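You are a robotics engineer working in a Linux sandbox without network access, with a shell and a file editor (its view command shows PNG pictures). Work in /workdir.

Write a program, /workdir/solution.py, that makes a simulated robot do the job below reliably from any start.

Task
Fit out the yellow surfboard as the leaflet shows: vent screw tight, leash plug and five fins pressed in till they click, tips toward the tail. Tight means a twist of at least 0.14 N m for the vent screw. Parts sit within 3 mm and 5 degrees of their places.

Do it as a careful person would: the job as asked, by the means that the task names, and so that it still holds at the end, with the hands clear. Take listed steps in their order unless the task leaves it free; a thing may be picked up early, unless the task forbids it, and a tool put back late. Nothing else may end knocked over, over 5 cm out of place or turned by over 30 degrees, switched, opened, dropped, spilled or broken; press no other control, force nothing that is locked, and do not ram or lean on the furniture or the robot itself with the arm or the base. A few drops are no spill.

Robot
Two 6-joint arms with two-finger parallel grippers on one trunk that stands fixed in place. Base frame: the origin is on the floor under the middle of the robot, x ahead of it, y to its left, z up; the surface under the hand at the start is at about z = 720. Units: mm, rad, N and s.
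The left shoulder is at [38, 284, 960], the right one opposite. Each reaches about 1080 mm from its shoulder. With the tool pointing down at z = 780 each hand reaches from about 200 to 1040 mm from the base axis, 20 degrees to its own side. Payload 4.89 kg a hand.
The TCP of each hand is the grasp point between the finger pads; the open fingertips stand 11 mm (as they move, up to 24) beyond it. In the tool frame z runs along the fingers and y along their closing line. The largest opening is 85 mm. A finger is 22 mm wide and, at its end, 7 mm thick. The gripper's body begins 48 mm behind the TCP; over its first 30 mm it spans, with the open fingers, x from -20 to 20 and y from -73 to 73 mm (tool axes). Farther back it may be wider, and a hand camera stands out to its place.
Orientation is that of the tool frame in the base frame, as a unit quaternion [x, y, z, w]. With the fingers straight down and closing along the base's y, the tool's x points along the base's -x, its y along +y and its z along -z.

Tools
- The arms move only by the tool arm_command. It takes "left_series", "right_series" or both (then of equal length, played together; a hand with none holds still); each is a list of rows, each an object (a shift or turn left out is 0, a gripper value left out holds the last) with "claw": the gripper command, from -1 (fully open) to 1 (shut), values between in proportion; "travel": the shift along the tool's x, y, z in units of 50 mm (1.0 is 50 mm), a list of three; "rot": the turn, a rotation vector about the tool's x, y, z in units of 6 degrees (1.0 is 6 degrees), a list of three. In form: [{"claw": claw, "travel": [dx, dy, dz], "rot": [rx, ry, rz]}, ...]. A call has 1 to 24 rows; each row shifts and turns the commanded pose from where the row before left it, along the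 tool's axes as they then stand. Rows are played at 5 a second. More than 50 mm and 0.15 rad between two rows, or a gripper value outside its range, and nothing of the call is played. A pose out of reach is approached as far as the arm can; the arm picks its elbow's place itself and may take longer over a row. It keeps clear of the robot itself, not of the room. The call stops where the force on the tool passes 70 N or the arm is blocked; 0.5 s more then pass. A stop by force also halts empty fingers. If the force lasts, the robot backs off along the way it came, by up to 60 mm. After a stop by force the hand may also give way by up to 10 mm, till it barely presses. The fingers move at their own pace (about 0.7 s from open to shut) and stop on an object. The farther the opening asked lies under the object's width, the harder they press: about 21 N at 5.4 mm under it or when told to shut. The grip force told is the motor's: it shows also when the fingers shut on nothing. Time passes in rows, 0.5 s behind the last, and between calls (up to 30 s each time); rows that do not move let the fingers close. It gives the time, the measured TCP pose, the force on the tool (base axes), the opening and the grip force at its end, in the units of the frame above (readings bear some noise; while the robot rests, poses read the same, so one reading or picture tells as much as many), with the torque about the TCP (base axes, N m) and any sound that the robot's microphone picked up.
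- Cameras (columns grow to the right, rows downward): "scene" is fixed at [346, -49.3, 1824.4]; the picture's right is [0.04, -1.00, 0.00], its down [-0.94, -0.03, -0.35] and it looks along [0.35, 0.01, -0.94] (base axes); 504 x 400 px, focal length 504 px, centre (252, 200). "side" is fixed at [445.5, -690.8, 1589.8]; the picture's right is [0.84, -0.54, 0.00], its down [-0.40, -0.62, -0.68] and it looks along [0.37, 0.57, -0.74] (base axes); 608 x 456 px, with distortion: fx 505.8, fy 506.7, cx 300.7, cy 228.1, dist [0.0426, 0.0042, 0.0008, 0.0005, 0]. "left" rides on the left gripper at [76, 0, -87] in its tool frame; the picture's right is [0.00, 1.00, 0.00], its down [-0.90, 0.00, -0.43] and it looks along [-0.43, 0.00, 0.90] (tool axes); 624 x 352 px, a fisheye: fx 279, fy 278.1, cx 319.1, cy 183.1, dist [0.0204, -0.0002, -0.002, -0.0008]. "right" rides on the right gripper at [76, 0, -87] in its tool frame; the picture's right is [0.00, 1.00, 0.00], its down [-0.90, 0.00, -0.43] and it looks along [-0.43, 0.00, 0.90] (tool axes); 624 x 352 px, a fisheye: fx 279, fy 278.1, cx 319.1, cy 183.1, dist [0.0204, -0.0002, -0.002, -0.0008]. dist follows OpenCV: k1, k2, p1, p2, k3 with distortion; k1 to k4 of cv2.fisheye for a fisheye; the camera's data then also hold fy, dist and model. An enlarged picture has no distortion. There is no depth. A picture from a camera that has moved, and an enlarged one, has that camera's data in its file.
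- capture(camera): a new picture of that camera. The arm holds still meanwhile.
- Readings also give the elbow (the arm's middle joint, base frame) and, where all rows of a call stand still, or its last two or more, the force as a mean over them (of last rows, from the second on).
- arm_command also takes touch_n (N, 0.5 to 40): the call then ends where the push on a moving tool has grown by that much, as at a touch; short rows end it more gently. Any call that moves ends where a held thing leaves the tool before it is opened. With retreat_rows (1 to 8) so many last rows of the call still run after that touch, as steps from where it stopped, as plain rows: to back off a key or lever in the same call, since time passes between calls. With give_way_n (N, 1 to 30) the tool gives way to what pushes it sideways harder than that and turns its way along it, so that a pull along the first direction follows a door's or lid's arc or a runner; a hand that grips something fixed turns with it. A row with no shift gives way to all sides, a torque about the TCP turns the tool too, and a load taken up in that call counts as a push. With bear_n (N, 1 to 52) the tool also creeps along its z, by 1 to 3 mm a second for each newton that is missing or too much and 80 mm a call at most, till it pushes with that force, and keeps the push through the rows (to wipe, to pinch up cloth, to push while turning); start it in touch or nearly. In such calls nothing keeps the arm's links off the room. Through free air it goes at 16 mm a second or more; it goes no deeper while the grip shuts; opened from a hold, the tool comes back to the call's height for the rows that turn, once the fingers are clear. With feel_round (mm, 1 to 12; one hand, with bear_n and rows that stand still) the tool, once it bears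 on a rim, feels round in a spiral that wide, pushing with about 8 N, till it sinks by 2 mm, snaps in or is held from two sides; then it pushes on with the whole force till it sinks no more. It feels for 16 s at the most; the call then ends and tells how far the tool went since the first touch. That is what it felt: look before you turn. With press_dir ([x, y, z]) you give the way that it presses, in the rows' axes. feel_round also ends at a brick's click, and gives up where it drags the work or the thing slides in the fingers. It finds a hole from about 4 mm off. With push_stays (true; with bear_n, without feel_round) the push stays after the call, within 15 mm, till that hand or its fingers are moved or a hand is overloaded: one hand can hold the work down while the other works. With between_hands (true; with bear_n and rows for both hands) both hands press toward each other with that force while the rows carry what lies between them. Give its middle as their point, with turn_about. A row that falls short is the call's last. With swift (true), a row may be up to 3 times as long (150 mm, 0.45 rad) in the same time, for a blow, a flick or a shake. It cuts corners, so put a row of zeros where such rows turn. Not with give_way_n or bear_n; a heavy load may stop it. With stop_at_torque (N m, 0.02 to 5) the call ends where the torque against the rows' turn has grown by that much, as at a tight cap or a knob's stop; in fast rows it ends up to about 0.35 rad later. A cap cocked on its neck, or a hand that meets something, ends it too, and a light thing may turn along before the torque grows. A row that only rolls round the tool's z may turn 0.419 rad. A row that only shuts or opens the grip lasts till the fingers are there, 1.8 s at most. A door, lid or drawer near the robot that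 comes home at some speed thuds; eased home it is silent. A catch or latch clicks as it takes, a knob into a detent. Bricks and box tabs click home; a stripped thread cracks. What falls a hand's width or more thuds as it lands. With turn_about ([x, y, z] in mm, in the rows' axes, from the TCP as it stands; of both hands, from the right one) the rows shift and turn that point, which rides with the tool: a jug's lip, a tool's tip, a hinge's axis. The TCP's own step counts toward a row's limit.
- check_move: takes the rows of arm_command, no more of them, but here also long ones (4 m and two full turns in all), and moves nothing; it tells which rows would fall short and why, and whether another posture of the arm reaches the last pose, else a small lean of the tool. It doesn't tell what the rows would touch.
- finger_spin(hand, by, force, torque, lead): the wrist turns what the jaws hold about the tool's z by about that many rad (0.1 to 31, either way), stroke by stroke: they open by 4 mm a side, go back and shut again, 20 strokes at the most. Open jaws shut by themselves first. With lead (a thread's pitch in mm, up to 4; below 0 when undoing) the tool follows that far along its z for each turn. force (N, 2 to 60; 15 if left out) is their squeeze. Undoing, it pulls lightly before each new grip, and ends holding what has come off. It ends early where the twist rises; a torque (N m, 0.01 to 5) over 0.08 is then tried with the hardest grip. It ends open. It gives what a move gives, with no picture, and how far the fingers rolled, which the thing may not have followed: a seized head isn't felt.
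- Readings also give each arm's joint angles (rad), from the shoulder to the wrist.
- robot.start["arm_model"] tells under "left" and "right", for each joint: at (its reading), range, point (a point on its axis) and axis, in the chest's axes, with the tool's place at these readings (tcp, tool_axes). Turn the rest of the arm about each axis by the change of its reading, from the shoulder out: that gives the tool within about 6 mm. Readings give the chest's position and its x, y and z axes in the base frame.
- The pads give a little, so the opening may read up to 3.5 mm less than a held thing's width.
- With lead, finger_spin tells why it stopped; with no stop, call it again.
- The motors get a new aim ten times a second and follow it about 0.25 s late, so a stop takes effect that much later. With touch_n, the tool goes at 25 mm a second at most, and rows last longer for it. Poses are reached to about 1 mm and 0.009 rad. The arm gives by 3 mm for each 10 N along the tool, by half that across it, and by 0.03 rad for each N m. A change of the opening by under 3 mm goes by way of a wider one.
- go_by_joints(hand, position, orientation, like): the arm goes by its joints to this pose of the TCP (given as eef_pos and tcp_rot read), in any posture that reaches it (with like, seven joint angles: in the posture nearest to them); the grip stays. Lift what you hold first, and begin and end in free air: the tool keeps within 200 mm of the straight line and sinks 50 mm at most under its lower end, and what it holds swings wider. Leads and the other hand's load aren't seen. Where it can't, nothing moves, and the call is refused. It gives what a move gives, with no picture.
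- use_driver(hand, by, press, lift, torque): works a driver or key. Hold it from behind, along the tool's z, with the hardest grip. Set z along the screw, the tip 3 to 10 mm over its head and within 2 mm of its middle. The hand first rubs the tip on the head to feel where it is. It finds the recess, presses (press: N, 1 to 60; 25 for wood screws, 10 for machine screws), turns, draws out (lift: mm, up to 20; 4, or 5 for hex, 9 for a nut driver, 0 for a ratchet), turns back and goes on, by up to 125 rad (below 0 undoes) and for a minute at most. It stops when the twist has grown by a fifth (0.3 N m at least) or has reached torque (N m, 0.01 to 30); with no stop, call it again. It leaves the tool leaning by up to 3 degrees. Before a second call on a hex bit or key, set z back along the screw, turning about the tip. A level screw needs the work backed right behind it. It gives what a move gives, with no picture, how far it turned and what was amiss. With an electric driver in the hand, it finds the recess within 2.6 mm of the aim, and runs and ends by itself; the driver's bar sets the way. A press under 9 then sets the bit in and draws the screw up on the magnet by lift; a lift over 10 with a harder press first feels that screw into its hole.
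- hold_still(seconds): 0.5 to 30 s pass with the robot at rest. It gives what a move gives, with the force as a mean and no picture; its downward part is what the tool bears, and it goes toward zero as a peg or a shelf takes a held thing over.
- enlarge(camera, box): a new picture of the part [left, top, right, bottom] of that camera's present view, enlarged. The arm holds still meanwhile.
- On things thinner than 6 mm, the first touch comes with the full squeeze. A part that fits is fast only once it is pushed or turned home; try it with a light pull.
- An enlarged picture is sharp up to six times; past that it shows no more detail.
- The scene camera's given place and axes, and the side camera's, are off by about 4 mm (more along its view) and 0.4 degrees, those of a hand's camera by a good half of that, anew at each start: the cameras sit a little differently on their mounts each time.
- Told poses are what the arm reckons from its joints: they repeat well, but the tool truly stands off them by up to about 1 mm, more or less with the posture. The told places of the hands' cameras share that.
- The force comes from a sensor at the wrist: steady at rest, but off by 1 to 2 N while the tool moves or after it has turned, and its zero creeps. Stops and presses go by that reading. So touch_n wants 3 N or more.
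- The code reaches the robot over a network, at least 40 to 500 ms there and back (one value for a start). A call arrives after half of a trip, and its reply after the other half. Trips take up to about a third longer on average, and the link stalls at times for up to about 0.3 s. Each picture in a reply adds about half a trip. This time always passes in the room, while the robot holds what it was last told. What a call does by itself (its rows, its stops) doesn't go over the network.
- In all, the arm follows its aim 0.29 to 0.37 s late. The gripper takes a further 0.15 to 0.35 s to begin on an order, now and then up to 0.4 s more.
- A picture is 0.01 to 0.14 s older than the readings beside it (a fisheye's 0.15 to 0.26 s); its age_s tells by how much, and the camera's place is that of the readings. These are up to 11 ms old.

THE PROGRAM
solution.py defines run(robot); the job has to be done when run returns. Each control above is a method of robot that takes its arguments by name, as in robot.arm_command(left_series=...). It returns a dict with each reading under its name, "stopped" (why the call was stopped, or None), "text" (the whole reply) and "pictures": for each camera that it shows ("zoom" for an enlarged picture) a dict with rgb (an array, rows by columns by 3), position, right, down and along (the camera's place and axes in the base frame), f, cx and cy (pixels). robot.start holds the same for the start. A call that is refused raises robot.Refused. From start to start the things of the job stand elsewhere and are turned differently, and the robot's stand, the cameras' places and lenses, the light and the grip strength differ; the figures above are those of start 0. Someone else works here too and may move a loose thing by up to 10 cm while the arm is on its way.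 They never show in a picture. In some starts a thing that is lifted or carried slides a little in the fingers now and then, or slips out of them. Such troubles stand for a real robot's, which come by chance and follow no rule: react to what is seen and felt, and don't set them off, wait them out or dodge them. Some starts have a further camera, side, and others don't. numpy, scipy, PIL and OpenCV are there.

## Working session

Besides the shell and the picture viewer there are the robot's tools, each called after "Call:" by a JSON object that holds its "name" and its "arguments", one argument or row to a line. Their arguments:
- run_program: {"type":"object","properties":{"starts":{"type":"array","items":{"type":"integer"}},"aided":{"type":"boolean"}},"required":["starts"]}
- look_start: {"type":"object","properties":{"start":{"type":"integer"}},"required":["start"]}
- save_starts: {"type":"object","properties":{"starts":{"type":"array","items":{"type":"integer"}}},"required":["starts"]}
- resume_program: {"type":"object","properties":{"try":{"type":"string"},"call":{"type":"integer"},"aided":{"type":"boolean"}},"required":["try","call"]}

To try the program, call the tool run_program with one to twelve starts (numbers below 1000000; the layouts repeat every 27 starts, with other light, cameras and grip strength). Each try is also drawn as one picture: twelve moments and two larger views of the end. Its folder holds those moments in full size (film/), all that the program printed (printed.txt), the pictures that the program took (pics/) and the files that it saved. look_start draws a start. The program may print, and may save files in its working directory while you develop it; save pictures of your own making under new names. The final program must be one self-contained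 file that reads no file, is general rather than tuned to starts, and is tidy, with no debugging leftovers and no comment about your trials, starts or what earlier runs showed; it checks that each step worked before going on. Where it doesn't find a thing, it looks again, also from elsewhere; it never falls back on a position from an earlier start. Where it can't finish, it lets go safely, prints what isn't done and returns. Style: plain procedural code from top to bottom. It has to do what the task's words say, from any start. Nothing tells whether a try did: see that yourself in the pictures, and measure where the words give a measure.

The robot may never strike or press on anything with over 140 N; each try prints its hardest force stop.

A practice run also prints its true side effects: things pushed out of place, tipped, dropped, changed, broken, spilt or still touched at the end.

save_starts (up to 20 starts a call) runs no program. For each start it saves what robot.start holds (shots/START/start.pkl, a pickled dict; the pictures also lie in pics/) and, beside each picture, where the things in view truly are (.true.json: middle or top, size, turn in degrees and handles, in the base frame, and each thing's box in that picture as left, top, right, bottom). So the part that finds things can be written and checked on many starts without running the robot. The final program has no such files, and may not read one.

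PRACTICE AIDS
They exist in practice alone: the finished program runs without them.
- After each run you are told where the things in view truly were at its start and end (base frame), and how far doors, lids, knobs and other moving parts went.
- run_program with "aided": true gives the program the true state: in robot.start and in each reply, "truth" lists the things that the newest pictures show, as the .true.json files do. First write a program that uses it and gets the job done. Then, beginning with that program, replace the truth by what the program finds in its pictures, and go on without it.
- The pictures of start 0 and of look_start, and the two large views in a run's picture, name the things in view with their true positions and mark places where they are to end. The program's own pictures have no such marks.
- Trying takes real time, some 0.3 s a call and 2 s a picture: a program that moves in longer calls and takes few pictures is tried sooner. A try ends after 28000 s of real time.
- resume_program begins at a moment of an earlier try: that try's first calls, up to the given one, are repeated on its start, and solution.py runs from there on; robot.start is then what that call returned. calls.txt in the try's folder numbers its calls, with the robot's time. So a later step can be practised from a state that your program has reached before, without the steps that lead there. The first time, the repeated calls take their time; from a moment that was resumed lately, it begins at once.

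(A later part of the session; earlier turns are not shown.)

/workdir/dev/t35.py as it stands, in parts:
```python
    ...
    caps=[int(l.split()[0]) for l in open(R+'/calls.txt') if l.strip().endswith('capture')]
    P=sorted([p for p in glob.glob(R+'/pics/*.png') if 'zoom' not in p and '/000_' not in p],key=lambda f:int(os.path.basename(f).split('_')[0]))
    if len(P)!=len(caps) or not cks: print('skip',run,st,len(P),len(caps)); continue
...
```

Call:
{"name": "run_program", "arguments": {
  "starts": [192,193,194,195,196,197,198,199,200,201,202,203]
}}

```text
start 192: the program ran to its end; ended at 647 s after 244 calls; force stops 0; side effects: none; picture: runs/033_start192/film.png
truly, at the start (base frame, mm): large fin middle [886.0, -60.0, 786.0], turned -92.0 degrees; large fin middle [837.0, -58.0, 786.0], turned -92.0 degrees; medium fin middle [787.0, -56.0, 777.0], turned -92.0 degrees; medium fin middle [737.0, -54.0, 777.0], turned -92.0 degrees; small fin middle [687.0, -52.0, 765.0], turned -92.0 degrees; leash plug middle [599.0, -8.0, 732.0], turned -52.0 degrees; vent screw middle [889.0, -260.0, 732.0], turned 68.0 degrees
truly, at the end (base frame, mm): large fin middle [635.0, 315.0, 826.0], turned -90.0 degrees; large fin middle [925.0, 315.0, 826.0], turned -90.0 degrees; medium fin middle [682.0, 191.0, 818.0], turned -90.0 degrees; medium fin middle [878.0, 191.0, 818.0], turned -90.0 degrees; small fin middle [780.0, 162.0, 805.0], turned -90.0 degrees; leash plug middle [780.0, 82.0, 781.0], turned -91.0 degrees; vent screw middle [780.0, 320.0, 783.0], turned 127.0 degrees
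The board is fitted out.

start 193: the program ran to its end; ended at 631 s after 234 calls; force stops 0; side effects: none; picture: runs/033_start193/film.png
truly, at the start (base frame, mm): large fin middle [951.0, -96.0, 786.0], turned -95.0 degrees; large fin middle [901.0, -92.0, 786.0], turned -95.0 degrees; medium fin middle [851.0, -87.0, 777.0], turned -95.0 degrees; medium fin middle [801.0, -83.0, 777.0], turned -95.0 degrees; small fin middle [751.0, -78.0, 765.0], turned -95.0 degrees; leash plug middle [633.0, -224.0, 732.0], turned 35.0 degrees; vent screw middle [689.0, -313.0, 732.0], turned -39.0 degrees
truly, at the end (base frame, mm): large fin middle [635.0, 265.0, 826.0], turned -90.0 degrees; large fin middle [925.0, 265.0, 826.0], turned -90.0 degrees; medium fin middle [682.0, 141.0, 818.0], turned -90.0 degrees; medium fin middle [878.0, 141.0, 818.0], turned -90.0 degrees; small fin middle [780.0, 112.0, 805.0], turned -90.0 degrees; leash plug middle [780.0, 32.0, 780.0], turned -90.0 degrees; vent screw middle [780.0, 270.0, 783.0], turned -108.0 degrees
The board is fitted out.

start 194: the program ran to its end; ended at 582 s after 217 calls; force stops 0; side effects: none; picture: runs/033_start194/film.png
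truly, at the start (base frame, mm): large fin middle [894.0, 1.0, 786.0], turned -92.0 degrees; large fin middle [844.0, 3.0, 786.0], turned -92.0 degrees; medium fin middle [794.0, 5.0, 777.0], turned -92.0 degrees; medium fin middle [744.0, 7.0, 777.0], turned -92.0 degrees; small fin middle [694.0, 9.0, 765.0], turned -92.0 degrees; leash plug middle [636.0, -203.0, 732.0], turned 81.0 degrees; vent screw middle [627.0, 68.0, 732.0], turned 122.0 degrees; fin holder middle [793.0, -16.0, 731.0], turned -92.0 degrees
truly, at the end (base frame, mm): large fin middle [585.0, 365.0, 826.0], turned -90.0 degrees; large fin middle [875.0, 365.0, 826.0], turned -90.0 degrees; medium fin middle [632.0, 241.0, 818.0], turned -90.0 degrees; medium fin middle [828.0, 241.0, 818.0], turned -90.0 degrees; small fin middle [730.0, 212.0, 805.0], turned -90.0 degrees; leash plug middle [730.0, 132.0, 780.0], turned 91.0 degrees; vent screw middle [730.0, 370.0, 783.0], turned 88.0 degrees; wind scoop middle [651.0, -799.0, 775.0], turned 90.0 degrees; wind scoop middle [726.0, -799.0, 775.0], turned 90.0 degrees
The board is fitted out.

start 195: the program ran to its end; ended at 738 s after 252 calls; force stops 0; side effects: none; picture: runs/033_start195/film.png
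truly, at the start (base frame, mm): large fin middle [931.0, -128.0, 786.0], turned -97.0 degrees; large fin middle [882.0, -123.0, 786.0], turned -97.0 degrees; medium fin middle [832.0, -116.0, 777.0], turned -97.0 degrees; medium fin middle [782.0, -110.0, 777.0], turned -97.0 degrees; small fin middle [733.0, -103.0, 765.0], turned -97.0 degrees; leash plug middle [651.0, -129.0, 732.0], turned 84.0 degrees; vent screw middle [551.0, -241.0, 732.0], turned -28.0 degrees; fin holder middle [830.0, -137.0, 731.0], turned -97.0 degrees
truly, at the end (base frame, mm): large fin middle [585.0, 315.0, 826.0], turned -90.0 degrees; large fin middle [875.0, 315.0, 826.0], turned -90.0 degrees; medium fin middle [632.0, 191.0, 818.0], turned -90.0 degrees; medium fin middle [828.0, 191.0, 818.0], turned -90.0 degrees; small fin middle [730.0, 162.0, 805.0], turned -90.0 degrees; leash plug middle [730.0, 82.0, 780.0], turned 89.0 degrees; vent screw middle [730.0, 320.0, 783.0], turned 158.0 degrees; wind scoop middle [651.0, -849.0, 775.0], turned 90.0 degrees
The board is fitted out.

start 196: the program ran to its end; ended at 674 s after 244 calls; force stops 0; side effects: none; picture: runs/033_start196/film.png
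truly, at the start (base frame, mm): large fin middle [928.0, -126.0, 786.0], turned -90.0 degrees; large fin middle [878.0, -126.0, 786.0], turned -90.0 degrees; medium fin middle [828.0, -125.0, 777.0], turned -90.0 degrees; medium fin middle [778.0, -124.0, 777.0], turned -90.0 degrees; small fin middle [728.0, -123.0, 765.0], turned -90.0 degrees; leash plug middle [803.0, -295.0, 732.0], turned -16.0 degrees; vent screw middle [674.0, -168.0, 732.0], turned -153.0 degrees
truly, at the end (base frame, mm): large fin middle [685.0, 265.0, 826.0], turned -90.0 degrees; large fin middle [975.0, 265.0, 826.0], turned -90.0 degrees; medium fin middle [732.0, 141.0, 818.0], turned -90.0 degrees; medium fin middle [928.0, 141.0, 818.0], turned -90.0 degrees; small fin middle [830.0, 112.0, 805.0], turned -90.0 degrees; leash plug middle [830.0, 32.0, 781.0], turned -90.0 degrees; vent screw middle [830.0, 270.0, 783.0], turned -129.0 degrees
Setback: the other hand cannot take the large fin.
Setback: the large fin does not find its socket.
The board is fitted out.

start 197: the program ran to its end; ended at 796 s after 255 calls; force stops 0; side effects: none; picture: runs/033_start197/film.png
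truly, at the start (base frame, mm): large fin middle [834.0, -54.0, 786.0], turned -77.0 degrees; large fin middle [785.0, -64.0, 786.0], turned -78.0 degrees; medium fin middle [736.0, -73.0, 777.0], turned -78.0 degrees; medium fin middle [687.0, -84.0, 777.0], turned -78.0 degrees; small fin middle [638.0, -94.0, 765.0], turned -78.0 degrees; leash plug middle [681.0, -333.0, 732.0], turned 122.0 degrees; vent screw middle [950.0, -175.0, 732.0], turned 70.0 degrees; fin holder middle [740.0, -94.0, 731.0], turned -78.0 degrees
truly, at the end (base frame, mm): large fin middle [635.0, 265.0, 826.0], turned -90.0 degrees; large fin middle [925.0, 265.0, 826.0], turned -90.0 degrees; medium fin middle [682.0, 141.0, 818.0], turned -90.0 degrees; medium fin middle [878.0, 141.0, 818.0], turned -90.0 degrees; small fin middle [780.0, 112.0, 805.0], turned -90.0 degrees; leash plug middle [780.0, 32.0, 780.0], turned 88.0 degrees; vent screw middle [780.0, 270.0, 783.0], turned 51.0 degrees
Setback: the vent screw sits badly in the fingers.
The board is fitted out.

start 198: the program ran to its end; ended at 971 s after 313 calls; force stops 0; side effects: none; picture: runs/033_start198/film.png
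truly, at the start (base frame, mm): large fin middle [895.0, -135.0, 786.0], turned -69.0 degrees; large fin middle [848.0, -153.0, 786.0], turned -69.0 degrees; medium fin middle [801.0, -171.0, 777.0], turned -69.0 degrees; medium fin middle [755.0, -189.0, 777.0], turned -69.0 degrees; small fin middle [708.0, -206.0, 765.0], turned -69.0 degrees; leash plug middle [1023.0, -187.0, 732.0], turned 176.0 degrees; vent screw middle [617.0, -199.0, 732.0], turned -180.0 degrees; fin holder middle [809.0, -190.0, 731.0], turned -69.0 degrees
truly, at the end (base frame, mm): large fin middle [685.0, 215.0, 826.0], turned -90.0 degrees; large fin middle [975.0, 215.0, 826.0], turned -90.0 degrees; medium fin middle [732.0, 91.0, 818.0], turned -90.0 degrees; medium fin middle [928.0, 91.0, 818.0], turned -89.0 degrees; small fin middle [830.0, 62.0, 805.0], turned -91.0 degrees; leash plug middle [830.0, -18.0, 781.0], turned -91.0 degrees; vent screw middle [830.0, 220.0, 783.0], turned -158.0 degrees
Setback: the vent screw left the fingers.
Setback: the vent screw left the fingers.
Setback: the leash plug is not where it was seen.
The board is fitted out.

start 199: the program ran to its end; ended at 675 s after 247 calls; force stops 0; side effects: none; picture: runs/033_start199/film.png
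truly, at the start (base frame, mm): large fin middle [859.0, -203.0, 786.0], turned -106.0 degrees; large fin middle [810.0, -189.0, 786.0], turned -106.0 degrees; medium fin middle [763.0, -175.0, 777.0], turned -106.0 degrees; medium fin middle [715.0, -161.0, 777.0], turned -106.0 degrees; small fin middle [667.0, -146.0, 765.0], turned -106.0 degrees; leash plug middle [884.0, 15.0, 732.0], turned -27.0 degrees; vent screw middle [620.0, -317.0, 732.0], turned 158.0 degrees; fin holder middle [757.0, -195.0, 731.0], turned -106.0 degrees
truly, at the end (base frame, mm): large fin middle [585.0, 265.0, 826.0], turned -90.0 degrees; large fin middle [875.0, 265.0, 826.0], turned -90.0 degrees; medium fin middle [632.0, 141.0, 818.0], turned -90.0 degrees; medium fin middle [828.0, 141.0, 818.0], turned -90.0 degrees; small fin middle [730.0, 112.0, 805.0], turned -90.0 degrees; leash plug middle [730.0, 32.0, 780.0], turned -90.0 degrees; vent screw middle [730.0, 270.0, 783.0], turned -68.0 degrees
The board is fitted out.

start 200: the program ran to its end; ended at 715 s after 264 calls; force stops 0; side effects: none; picture: runs/033_start200/film.png
truly, at the start (base frame, mm): large fin middle [847.0, -90.0, 786.0], turned -74.0 degrees; large fin middle [799.0, -104.0, 786.0], turned -74.0 degrees; medium fin middle [750.0, -117.0, 777.0], turned -74.0 degrees; medium fin middle [702.0, -130.0, 777.0], turned -74.0 degrees; small fin middle [654.0, -143.0, 765.0], turned -74.0 degrees; leash plug middle [655.0, -345.0, 732.0], turned 42.0 degrees; vent screw middle [970.0, -120.0, 732.0], turned -52.0 degrees; fin holder middle [756.0, -137.0, 731.0], turned -74.0 degrees
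truly, at the end (base frame, mm): large fin middle [635.0, 265.0, 826.0], turned -90.0 degrees; large fin middle [925.0, 265.0, 826.0], turned -90.0 degrees; medium fin middle [682.0, 141.0, 818.0], turned -90.0 degrees; medium fin middle [878.0, 141.0, 818.0], turned -90.0 degrees; small fin middle [780.0, 112.0, 805.0], turned -90.0 degrees; leash plug middle [780.0, 32.0, 780.0], turned -90.0 degrees; vent screw middle [780.0, 270.0, 783.0], turned 13.0 degrees
The board is fitted out.

start 201: the program ran to its end; ended at 697 s after 242 calls; force stops 0; side effects: none; picture: runs/033_start201/film.png
truly, at the start (base frame, mm): large fin middle [834.0, -242.0, 786.0], turned -75.0 degrees; large fin middle [786.0, -255.0, 786.0], turned -75.0 degrees; medium fin middle [738.0, -267.0, 777.0], turned -75.0 degrees; medium fin middle [690.0, -280.0, 777.0], turned -75.0 degrees; small fin middle [641.0, -292.0, 765.0], turned -75.0 degrees; leash plug middle [915.0, -254.0, 732.0], turned 87.0 degrees; vent screw middle [768.0, -121.0, 732.0], turned 70.0 degrees; fin holder middle [743.0, -287.0, 731.0], turned -75.0 degrees
truly, at the end (base frame, mm): large fin middle [635.0, 165.0, 826.0], turned -90.0 degrees; large fin middle [925.0, 165.0, 826.0], turned -90.0 degrees; medium fin middle [682.0, 41.0, 818.0], turned -90.0 degrees; medium fin middle [878.0, 41.0, 818.0], turned -90.0 degrees; small fin middle [780.0, 12.0, 805.0], turned -90.0 degrees; leash plug middle [780.0, -68.0, 780.0], turned 90.0 degrees; vent screw middle [780.0, 170.0, 783.0], turned -88.0 degrees
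Setback: the vent screw is not where it was seen.
Setback: no clear way for the left hand.
The board is fitted out.

start 202: the program ran to its end; ended at 764 s after 250 calls; force stops 0; side effects: none; picture: runs/033_start202/film.png
truly, at the start (base frame, mm): large fin middle [893.0, -210.0, 786.0], turned -87.0 degrees; large fin middle [843.0, -212.0, 786.0], turned -87.0 degrees; medium fin middle [793.0, -214.0, 777.0], turned -87.0 degrees; medium fin middle [743.0, -216.0, 777.0], turned -87.0 degrees; small fin middle [693.0, -217.0, 765.0], turned -87.0 degrees; leash plug middle [946.0, -76.0, 732.0], turned 111.0 degrees; vent screw middle [613.0, -55.0, 732.0], turned -164.0 degrees; fin holder middle [794.0, -234.0, 731.0], turned -87.0 degrees
truly, at the end (base frame, mm): large fin middle [635.0, 215.0, 826.0], turned -90.0 degrees; large fin middle [925.0, 215.0, 826.0], turned -90.0 degrees; medium fin middle [682.0, 91.0, 818.0], turned -90.0 degrees; medium fin middle [878.0, 91.0, 818.0], turned -90.0 degrees; small fin middle [780.0, 62.0, 805.0], turned -90.0 degrees; leash plug middle [780.0, -18.0, 781.0], turned 90.0 degrees; vent screw middle [780.0, 220.0, 783.0], turned -11.0 degrees
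Setback: the fingers missed the leash plug.
The board is fitted out.

start 203: the program ran to its end; ended at 754 s after 261 calls; force stops 0; side effects: none; picture: runs/033_start203/film.png
truly, at the start (base frame, mm): large fin middle [804.0, -87.0, 786.0], turned -85.0 degrees; large fin middle [754.0, -91.0, 786.0], turned -85.0 degrees; medium fin middle [704.0, -94.0, 777.0], turned -85.0 degrees; medium fin middle [655.0, -98.0, 777.0], turned -85.0 degrees; small fin middle [605.0, -102.0, 765.0], turned -85.0 degrees; leash plug middle [882.0, -143.0, 732.0], turned -10.0 degrees; vent screw middle [764.0, -272.0, 732.0], turned 166.0 degrees; fin holder middle [706.0, -115.0, 731.0], turned -85.0 degrees
truly, at the end (base frame, mm): large fin middle [635.0, 265.0, 826.0], turned -90.0 degrees; large fin middle [925.0, 265.0, 826.0], turned -90.0 degrees; medium fin middle [682.0, 141.0, 818.0], turned -90.0 degrees; medium fin middle [878.0, 141.0, 818.0], turned -90.0 degrees; small fin middle [780.0, 112.0, 805.0], turned -90.0 degrees; leash plug middle [780.0, 32.0, 781.0], turned -89.0 degrees; vent screw middle [780.0, 270.0, 783.0], turned 94.0 degrees
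Setback: the leash plug left the fingers.
The board is fitted out.
```

```bash
cd /workdir/runs/033_start196; awk '$1>=165' calls.txt | sed 's/ s arm_command/a/; s/ s enlarge/E/; s/ s capture/C/' | tr '\n' ';' | cut -c1-900; echo; python3 - <<'EOF'
import cv2,numpy as np,glob,os
F=sorted(glob.glob('pics/*.png'))[-30:-6]; ims=[]
for f in F:
    I=cv2.imread(f); k=250/max(I.shape[:2]); I=cv2.resize(I,None,fx=k,fy=k,interpolation=cv2.INTER_AREA)
    O=np.zeros((250,250,3),np.uint8); O[:I.shape[0],:I.shape[1]]=I; cv2.putText(O,os.path.basename(f)[:3],(5,20),0,.6,(255,255,255),2); ims.append(O)
cv2.imwrite('/workdir/dev/m1.png',np.vstack([np.hstack(ims[k:k+6]) for k in range(0,24,6)]))
EOF
```

```text
165 476.9E;166 489.1a;167 494.8a;168 494.9E;169 496.2a;170 498.7a;171 500.2a;172 502.1a;173 507.8a;174 510.7a;175 512.0a;176 513.5a;177 517.9a;178 520.2a;179 520.4E;180 524.2a;181 524.3E;182 544.6a;183 545.5a;184 545.6E;185 546.9a;186 549.4a;187 550.7a;188 552.6a;189 558.9a;190 565.4a;191 566.8a;192 567.1E;193 567.3E;194 569.0a;195 569.1E;196 569.3E;197 570.7a;198 571.8a;199 573.4a;200 581.7a;201 582.8a;202 584.1a;203 585.6a;204 585.7E;205 585.9E;206 588.5a;207 594.2a;208 595.1a;209 595.2E;210 596.5a;211 599.0a;212 600.3a;213 602.2a;214 609.2a;215 610.3a;216 620.2a;217 621.1a;218 621.2E;219 621.6E;220 625.7a;221 625.8E;222 626.0E;223 629.6a;224 631.1a;225 637.0a;226 638.1a;227 640.0a;228 641.5a;229 641.6E;230 641.8E;231 645.7a;232 645.8E;233 646.0E;234 649.6a;235 651.0a;236 657.2a;237 658.3a;238 659.6a;239 661.1a;240 661.2E;241 661.4E;242 666.1a;243 671.9a;244 673.8a;
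```

View /workdir/dev/m1.png

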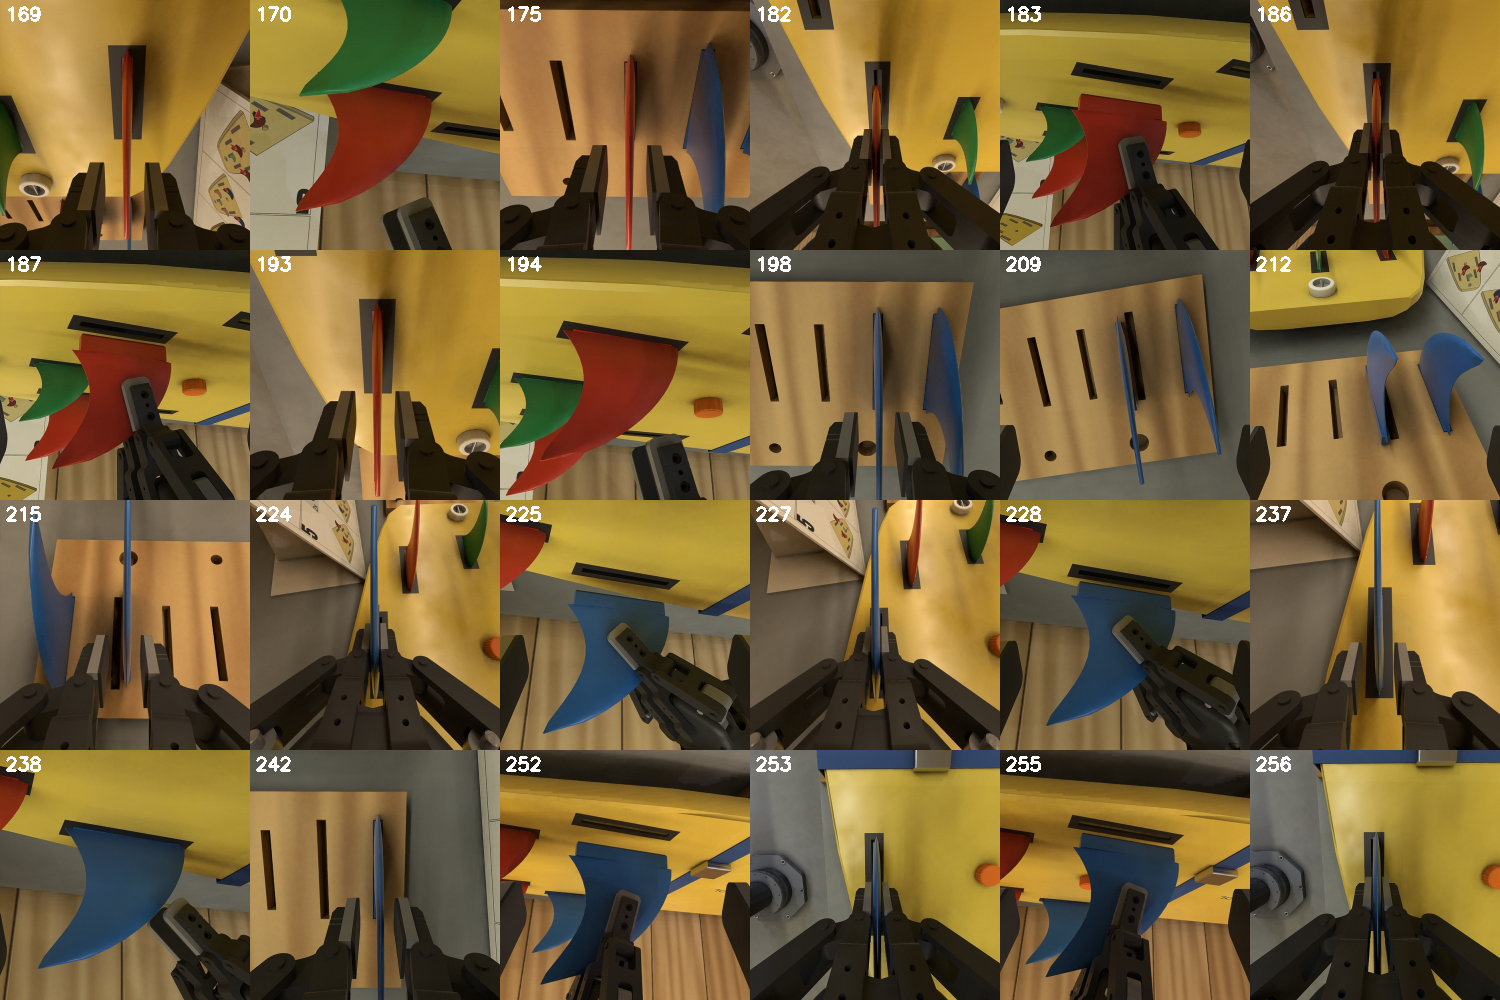

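```bash
cd /workdir && md5sum solution.py && wc -l solution.py && python3 dev/lint.py 2>&1 | tail -5; cat dev/sumry.sh
```

```text
db9e8df0b857d25875f136091a023fb2  solution.py
2140 solution.py
undefined top y
undefined top kind
undefined top spoke
undefined top hand
lines 2141 over 120: 0 over 130: 0 max 120
#!/bin/bash
cd /workdir/runs; for d in $1_start${2:-*}; do echo -n "== ${d#*start}:"; grep -E "DROPPED|Setback|FITTED|GAVE|\] grip|\] hand_over|\] set_down|\] drag|stops so far.*stopped in|Error" $d/log.txt | sed -E 's/^\[[0-9]+s #[0-9]+\] //; s/Setback: /!/; s/ cost.*//; s/TRUE.*//; s/ ?(small|medium|large) fin//g; s/ ?(vent screw|leash plug)//; s/the //g; s/DROPPED.*/DROP/; s/!left fingers\./LOST/; s/!the left fingers\./LOST/; s/grip //; s/(drag \w+).*/\1/; s/ faces w6//; s/ axial w..//; s/.*stops so far.*hardest at ([0-9]+).*/FORCE\1/; s/hand_over .*/HO/; s/set_down .*/SD/; s/== FITTED /=/; s/left/L/; s/right/R/' | grep -v '^!the L fingers' | uniq -c | awk '{c=$1; $1=""; printf "%s%s", (c>1? " "c"x":""), $0} END {print ""}' | sed 's/DROP !the L fingers\./DROP/g; s/DROP LOST/DROP/g' | cut -c1-1000; done
```

Call:
{"name": "run_program", "arguments": {
  "starts": [204,205,206,207,208,209,210,211,212,213,214,215]
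}}

```text
start 204: the program ran to its end; ended at 647 s after 231 calls; force stops 0; side effects: none; picture: runs/034_start204/film.png
truly, at the start (base frame, mm): large fin middle [858.0, -63.0, 786.0], turned -94.0 degrees; large fin middle [808.0, -59.0, 786.0], turned -94.0 degrees; medium fin middle [758.0, -54.0, 777.0], turned -94.0 degrees; medium fin middle [709.0, -50.0, 777.0], turned -94.0 degrees; small fin middle [659.0, -46.0, 765.0], turned -94.0 degrees; leash plug middle [744.0, -244.0, 732.0], turned 61.0 degrees; vent screw middle [938.0, -170.0, 732.0], turned 158.0 degrees; fin holder middle [757.0, -75.0, 731.0], turned -94.0 degrees
truly, at the end (base frame, mm): large fin middle [585.0, 315.0, 826.0], turned -90.0 degrees; large fin middle [875.0, 315.0, 826.0], turned -90.0 degrees; medium fin middle [632.0, 191.0, 818.0], turned -90.0 degrees; medium fin middle [828.0, 191.0, 818.0], turned -90.0 degrees; small fin middle [730.0, 162.0, 805.0], turned -90.0 degrees; leash plug middle [730.0, 82.0, 780.0], turned 86.0 degrees; vent screw middle [730.0, 320.0, 783.0], turned -136.0 degrees; wind scoop middle [651.0, -849.0, 775.0], turned 90.0 degrees
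The board is fitted out.

start 205: the program ran to its end; ended at 683 s after 238 calls; force stops 0; side effects: none; picture: runs/034_start205/film.png
truly, at the start (base frame, mm): large fin middle [898.0, -139.0, 786.0], turned -103.0 degrees; large fin middle [849.0, -128.0, 786.0], turned -103.0 degrees; medium fin middle [800.0, -117.0, 777.0], turned -103.0 degrees; medium fin middle [751.0, -106.0, 777.0], turned -103.0 degrees; small fin middle [703.0, -94.0, 765.0], turned -103.0 degrees; leash plug middle [618.0, -7.0, 732.0], turned 75.0 degrees; vent screw middle [884.0, 41.0, 732.0], turned -163.0 degrees; fin holder middle [796.0, -137.0, 731.0], turned -103.0 degrees
truly, at the end (base frame, mm): large fin middle [585.0, 315.0, 826.0], turned -90.0 degrees; large fin middle [875.0, 315.0, 826.0], turned -90.0 degrees; medium fin middle [632.0, 191.0, 818.0], turned -90.0 degrees; medium fin middle [828.0, 191.0, 818.0], turned -90.0 degrees; small fin middle [730.0, 162.0, 805.0], turned -90.0 degrees; leash plug middle [730.0, 82.0, 780.0], turned 87.0 degrees; vent screw middle [730.0, 320.0, 783.0], turned -94.0 degrees; wind scoop middle [651.0, -849.0, 775.0], turned 90.0 degrees
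Setback: the medium fin left the fingers.
The board is fitted out.

start 206: the program ran to its end; ended at 652 s after 227 calls; force stops 0; side effects: none; picture: runs/034_start206/film.png
truly, at the start (base frame, mm): large fin middle [826.0, -110.0, 786.0], turned -93.0 degrees; large fin middle [777.0, -107.0, 786.0], turned -93.0 degrees; medium fin middle [727.0, -104.0, 777.0], turned -93.0 degrees; medium fin middle [677.0, -101.0, 777.0], turned -93.0 degrees; small fin middle [627.0, -98.0, 765.0], turned -93.0 degrees; leash plug middle [705.0, -276.0, 732.0], turned 86.0 degrees; vent screw middle [851.0, -284.0, 732.0], turned 175.0 degrees
truly, at the end (base frame, mm): large fin middle [635.0, 265.0, 826.0], turned -90.0 degrees; large fin middle [925.0, 265.0, 826.0], turned -90.0 degrees; medium fin middle [682.0, 141.0, 818.0], turned -90.0 degrees; medium fin middle [878.0, 141.0, 818.0], turned -90.0 degrees; small fin middle [780.0, 112.0, 805.0], turned -90.0 degrees; leash plug middle [780.0, 32.0, 780.0], turned 90.0 degrees; vent screw middle [780.0, 270.0, 783.0], turned -155.0 degrees
The board is fitted out.

start 207: the program ran to its end; ended at 634 s after 231 calls; force stops 0; side effects: none; picture: runs/034_start207/film.png
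truly, at the start (base frame, mm): large fin middle [963.0, -157.0, 786.0], turned -110.0 degrees; large fin middle [916.0, -139.0, 786.0], turned -110.0 degrees; medium fin middle [870.0, -121.0, 777.0], turned -110.0 degrees; medium fin middle [823.0, -103.0, 777.0], turned -110.0 degrees; small fin middle [776.0, -85.0, 765.0], turned -110.0 degrees; leash plug middle [590.0, 32.0, 732.0], turned -9.0 degrees; vent screw middle [609.0, -133.0, 732.0], turned 142.0 degrees
truly, at the end (base frame, mm): large fin middle [635.0, 265.0, 826.0], turned -90.0 degrees; large fin middle [925.0, 265.0, 826.0], turned -90.0 degrees; medium fin middle [682.0, 141.0, 818.0], turned -90.0 degrees; medium fin middle [878.0, 141.0, 818.0], turned -90.0 degrees; small fin middle [780.0, 112.0, 805.0], turned -90.0 degrees; leash plug middle [780.0, 32.0, 780.0], turned -89.0 degrees; vent screw middle [780.0, 270.0, 783.0], turned 72.0 degrees
The board is fitted out.

start 208: the program ran to its end; ended at 651 s after 216 calls; force stops 0; side effects: none; picture: runs/034_start208/film.png
truly, at the start (base frame, mm): large fin middle [870.0, -180.0, 786.0], turned -90.0 degrees; large fin middle [820.0, -180.0, 786.0], turned -90.0 degrees; medium fin middle [770.0, -179.0, 777.0], turned -90.0 degrees; medium fin middle [720.0, -179.0, 777.0], turned -90.0 degrees; small fin middle [670.0, -178.0, 765.0], turned -90.0 degrees; leash plug middle [775.0, -72.0, 732.0], turned 8.0 degrees; vent screw middle [601.0, -219.0, 732.0], turned 126.0 degrees; fin holder middle [770.0, -200.0, 731.0], turned -90.0 degrees
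truly, at the end (base frame, mm): large fin middle [635.0, 215.0, 826.0], turned -90.0 degrees; large fin middle [925.0, 215.0, 826.0], turned -90.0 degrees; medium fin middle [682.0, 91.0, 818.0], turned -90.0 degrees; medium fin middle [878.0, 91.0, 818.0], turned -89.0 degrees; small fin middle [780.0, 62.0, 805.0], turned -90.0 degrees; leash plug middle [780.0, -18.0, 781.0], turned -89.0 degrees; vent screw middle [780.0, 220.0, 783.0], turned 97.0 degrees
The board is fitted out.

start 209: the program ran to its end; ended at 896 s after 326 calls; force stops 0; side effects: none; picture: runs/034_start209/film.png
truly, at the start (base frame, mm): large fin middle [920.0, -180.0, 786.0], turned -90.0 degrees; large fin middle [870.0, -180.0, 786.0], turned -90.0 degrees; medium fin middle [820.0, -179.0, 777.0], turned -90.0 degrees; medium fin middle [770.0, -179.0, 777.0], turned -90.0 degrees; small fin middle [720.0, -178.0, 765.0], turned -90.0 degrees; leash plug middle [833.0, -82.0, 736.0], turned -14.0 degrees; vent screw middle [655.0, -49.0, 732.0], turned 129.0 degrees; fin holder middle [820.0, -200.0, 731.0], turned -90.0 degrees
truly, at the end (base frame, mm): large fin middle [685.0, 215.0, 826.0], turned -90.0 degrees; large fin middle [975.0, 215.0, 826.0], turned -90.0 degrees; medium fin middle [732.0, 91.0, 818.0], turned -90.0 degrees; medium fin middle [928.0, 91.0, 818.0], turned -90.0 degrees; small fin middle [830.0, 62.0, 805.0], turned -90.0 degrees; leash plug middle [830.0, -18.0, 781.0], turned 88.0 degrees; vent screw middle [830.0, 220.0, 783.0], turned -71.0 degrees
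Setback: the small fin left the fingers.
Setback: the medium fin cannot be made out in the fingers.
Setback: the medium fin left the fingers.
Setback: the large fin left the fingers.
The board is fitted out.

start 210: the program ran to its end; ended at 809 s after 287 calls; force stops 0; side effects: none; picture: runs/034_start210/film.png
truly, at the start (base frame, mm): large fin middle [968.0, -243.0, 786.0], turned -89.0 degrees; large fin middle [918.0, -245.0, 786.0], turned -89.0 degrees; medium fin middle [868.0, -245.0, 777.0], turned -89.0 degrees; medium fin middle [818.0, -246.0, 777.0], turned -89.0 degrees; small fin middle [768.0, -246.0, 765.0], turned -89.0 degrees; leash plug middle [633.0, -84.0, 732.0], turned -117.0 degrees; vent screw middle [704.0, -311.0, 732.0], turned -123.0 degrees
truly, at the end (base frame, mm): large fin middle [635.0, 165.0, 826.0], turned -90.0 degrees; large fin middle [925.0, 165.0, 826.0], turned -90.0 degrees; medium fin middle [682.0, 41.0, 818.0], turned -90.0 degrees; medium fin middle [878.0, 41.0, 818.0], turned -90.0 degrees; small fin middle [780.0, 12.0, 805.0], turned -90.0 degrees; leash plug middle [780.0, -68.0, 780.0], turned -89.0 degrees; vent screw middle [780.0, 170.0, 783.0], turned 80.0 degrees
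Setback: the vent screw left the fingers.
Setback: the large fin sits badly in the fingers.
The board is fitted out.

start 211: the program ran to its end; ended at 877 s after 318 calls; force stops 0; side effects: none; picture: runs/034_start211/film.png
truly, at the start (base frame, mm): large fin middle [935.0, 73.0, 786.0], turned -63.0 degrees; large fin middle [890.0, 50.0, 786.0], turned -63.0 degrees; medium fin middle [845.0, 28.0, 777.0], turned -63.0 degrees; medium fin middle [801.0, 5.0, 777.0], turned -63.0 degrees; small fin middle [756.0, -17.0, 765.0], turned -63.0 degrees; leash plug middle [622.0, 51.0, 732.0], turned -136.0 degrees; vent screw middle [693.0, -216.0, 732.0], turned 126.0 degrees
truly, at the end (base frame, mm): large fin middle [635.0, 365.0, 826.0], turned -90.0 degrees; large fin middle [925.0, 365.0, 826.0], turned -90.0 degrees; medium fin middle [682.0, 241.0, 818.0], turned -90.0 degrees; medium fin middle [878.0, 241.0, 818.0], turned -90.0 degrees; small fin middle [780.0, 212.0, 805.0], turned -90.0 degrees; leash plug middle [780.0, 132.0, 780.0], turned 90.0 degrees; vent screw middle [780.0, 370.0, 783.0], turned 169.0 degrees; wind scoop middle [701.0, -799.0, 775.0], turned 90.0 degrees
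Setback: the vent screw left the fingers.
Setback: the left hand was stopped: stopped in row 1 (left hand): the held thing left the tool; the commanded pose is now the measured one.
Setback: the vent screw left the fingers.
Setback: the large fin left the fingers.
The board is fitted out.

start 212: the program ran to its end; ended at 828 s after 308 calls; force stops 0; side effects: none; picture: runs/034_start212/film.png
truly, at the start (base frame, mm): large fin middle [811.0, -21.0, 786.0], turned -98.0 degrees; large fin middle [761.0, -14.0, 786.0], turned -98.0 degrees; medium fin middle [712.0, -6.0, 777.0], turned -98.0 degrees; medium fin middle [662.0, 0.0, 777.0], turned -98.0 degrees; small fin middle [613.0, 8.0, 765.0], turned -98.0 degrees; leash plug middle [598.0, -255.0, 732.0], turned -100.0 degrees; vent screw middle [892.0, -104.0, 732.0], turned 173.0 degrees; fin holder middle [709.0, -27.0, 731.0], turned -98.0 degrees
truly, at the end (base frame, mm): large fin middle [635.0, 315.0, 826.0], turned -90.0 degrees; large fin middle [925.0, 315.0, 826.0], turned -90.0 degrees; medium fin middle [682.0, 191.0, 818.0], turned -91.0 degrees; medium fin middle [878.0, 191.0, 818.0], turned -90.0 degrees; small fin middle [780.0, 162.0, 805.0], turned -90.0 degrees; leash plug middle [780.0, 82.0, 780.0], turned 90.0 degrees; vent screw middle [780.0, 320.0, 783.0], turned -29.0 degrees
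Setback: the fingers missed the vent screw.
Setback: the vent screw left the fingers.
Setback: the large fin left the fingers.
The board is fitted out.

start 213: the program ran to its end; ended at 618 s after 217 calls; force stops 0; side effects: none; picture: runs/034_start213/film.png
truly, at the start (base frame, mm): large fin middle [808.0, -10.0, 786.0], turned -83.0 degrees; large fin middle [759.0, -16.0, 786.0], turned -83.0 degrees; medium fin middle [709.0, -22.0, 777.0], turned -83.0 degrees; medium fin middle [659.0, -28.0, 777.0], turned -83.0 degrees; small fin middle [609.0, -33.0, 765.0], turned -83.0 degrees; leash plug middle [885.0, 22.0, 732.0], turned 160.0 degrees; vent screw middle [723.0, -201.0, 732.0], turned 79.0 degrees; fin holder middle [711.0, -42.0, 731.0], turned -83.0 degrees
truly, at the end (base frame, mm): large fin middle [635.0, 315.0, 826.0], turned -90.0 degrees; large fin middle [925.0, 315.0, 826.0], turned -90.0 degrees; medium fin middle [682.0, 191.0, 818.0], turned -90.0 degrees; medium fin middle [878.0, 191.0, 818.0], turned -90.0 degrees; small fin middle [780.0, 162.0, 805.0], turned -90.0 degrees; leash plug middle [780.0, 82.0, 781.0], turned 90.0 degrees; vent screw middle [780.0, 320.0, 783.0], turned -136.0 degrees
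The board is fitted out.

start 214: the program ran to its end; ended at 725 s after 246 calls; force stops 0; side effects: none; picture: runs/034_start214/film.png
truly, at the start (base frame, mm): large fin middle [866.0, -127.0, 786.0], turned -101.0 degrees; large fin middle [816.0, -118.0, 786.0], turned -101.0 degrees; medium fin middle [767.0, -108.0, 777.0], turned -101.0 degrees; medium fin middle [718.0, -99.0, 777.0], turned -101.0 degrees; small fin middle [669.0, -88.0, 765.0], turned -101.0 degrees; leash plug middle [745.0, 23.0, 733.0], turned 16.0 degrees; vent screw middle [589.0, -82.0, 732.0], turned -25.0 degrees; fin holder middle [764.0, -128.0, 731.0], turned -101.0 degrees
truly, at the end (base frame, mm): large fin middle [635.0, 315.0, 826.0], turned -90.0 degrees; large fin middle [925.0, 315.0, 826.0], turned -90.0 degrees; medium fin middle [682.0, 191.0, 818.0], turned -90.0 degrees; medium fin middle [878.0, 191.0, 818.0], turned -90.0 degrees; small fin middle [780.0, 162.0, 805.0], turned -90.0 degrees; leash plug middle [780.0, 82.0, 780.0], turned 89.0 degrees; vent screw middle [780.0, 320.0, 783.0], turned 144.0 degrees
Setback: the large fin does not find its socket.
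The board is fitted out.

start 215: the program ran to its end; ended at 702 s after 233 calls; force stops 0; side effects: none; picture: runs/034_start215/film.png
truly, at the start (base frame, mm): large fin middle [809.0, -76.0, 786.0], turned -91.0 degrees; large fin middle [759.0, -75.0, 786.0], turned -91.0 degrees; medium fin middle [709.0, -74.0, 777.0], turned -91.0 degrees; medium fin middle [659.0, -73.0, 777.0], turned -91.0 degrees; small fin middle [609.0, -72.0, 765.0], turned -91.0 degrees; leash plug middle [717.0, -268.0, 732.0], turned -177.0 degrees; vent screw middle [877.0, -39.0, 732.0], turned 168.0 degrees; fin holder middle [709.0, -95.0, 731.0], turned -91.0 degrees
truly, at the end (base frame, mm): large fin middle [585.0, 315.0, 826.0], turned -90.0 degrees; large fin middle [875.0, 315.0, 826.0], turned -90.0 degrees; medium fin middle [632.0, 191.0, 818.0], turned -90.0 degrees; medium fin middle [828.0, 191.0, 818.0], turned -90.0 degrees; small fin middle [730.0, 162.0, 805.0], turned -90.0 degrees; leash plug middle [730.0, 82.0, 780.0], turned 90.0 degrees; vent screw middle [730.0, 320.0, 783.0], turned -143.0 degrees; wind scoop middle [651.0, -849.0, 775.0], turned 90.0 degrees
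The board is fitted out.
```

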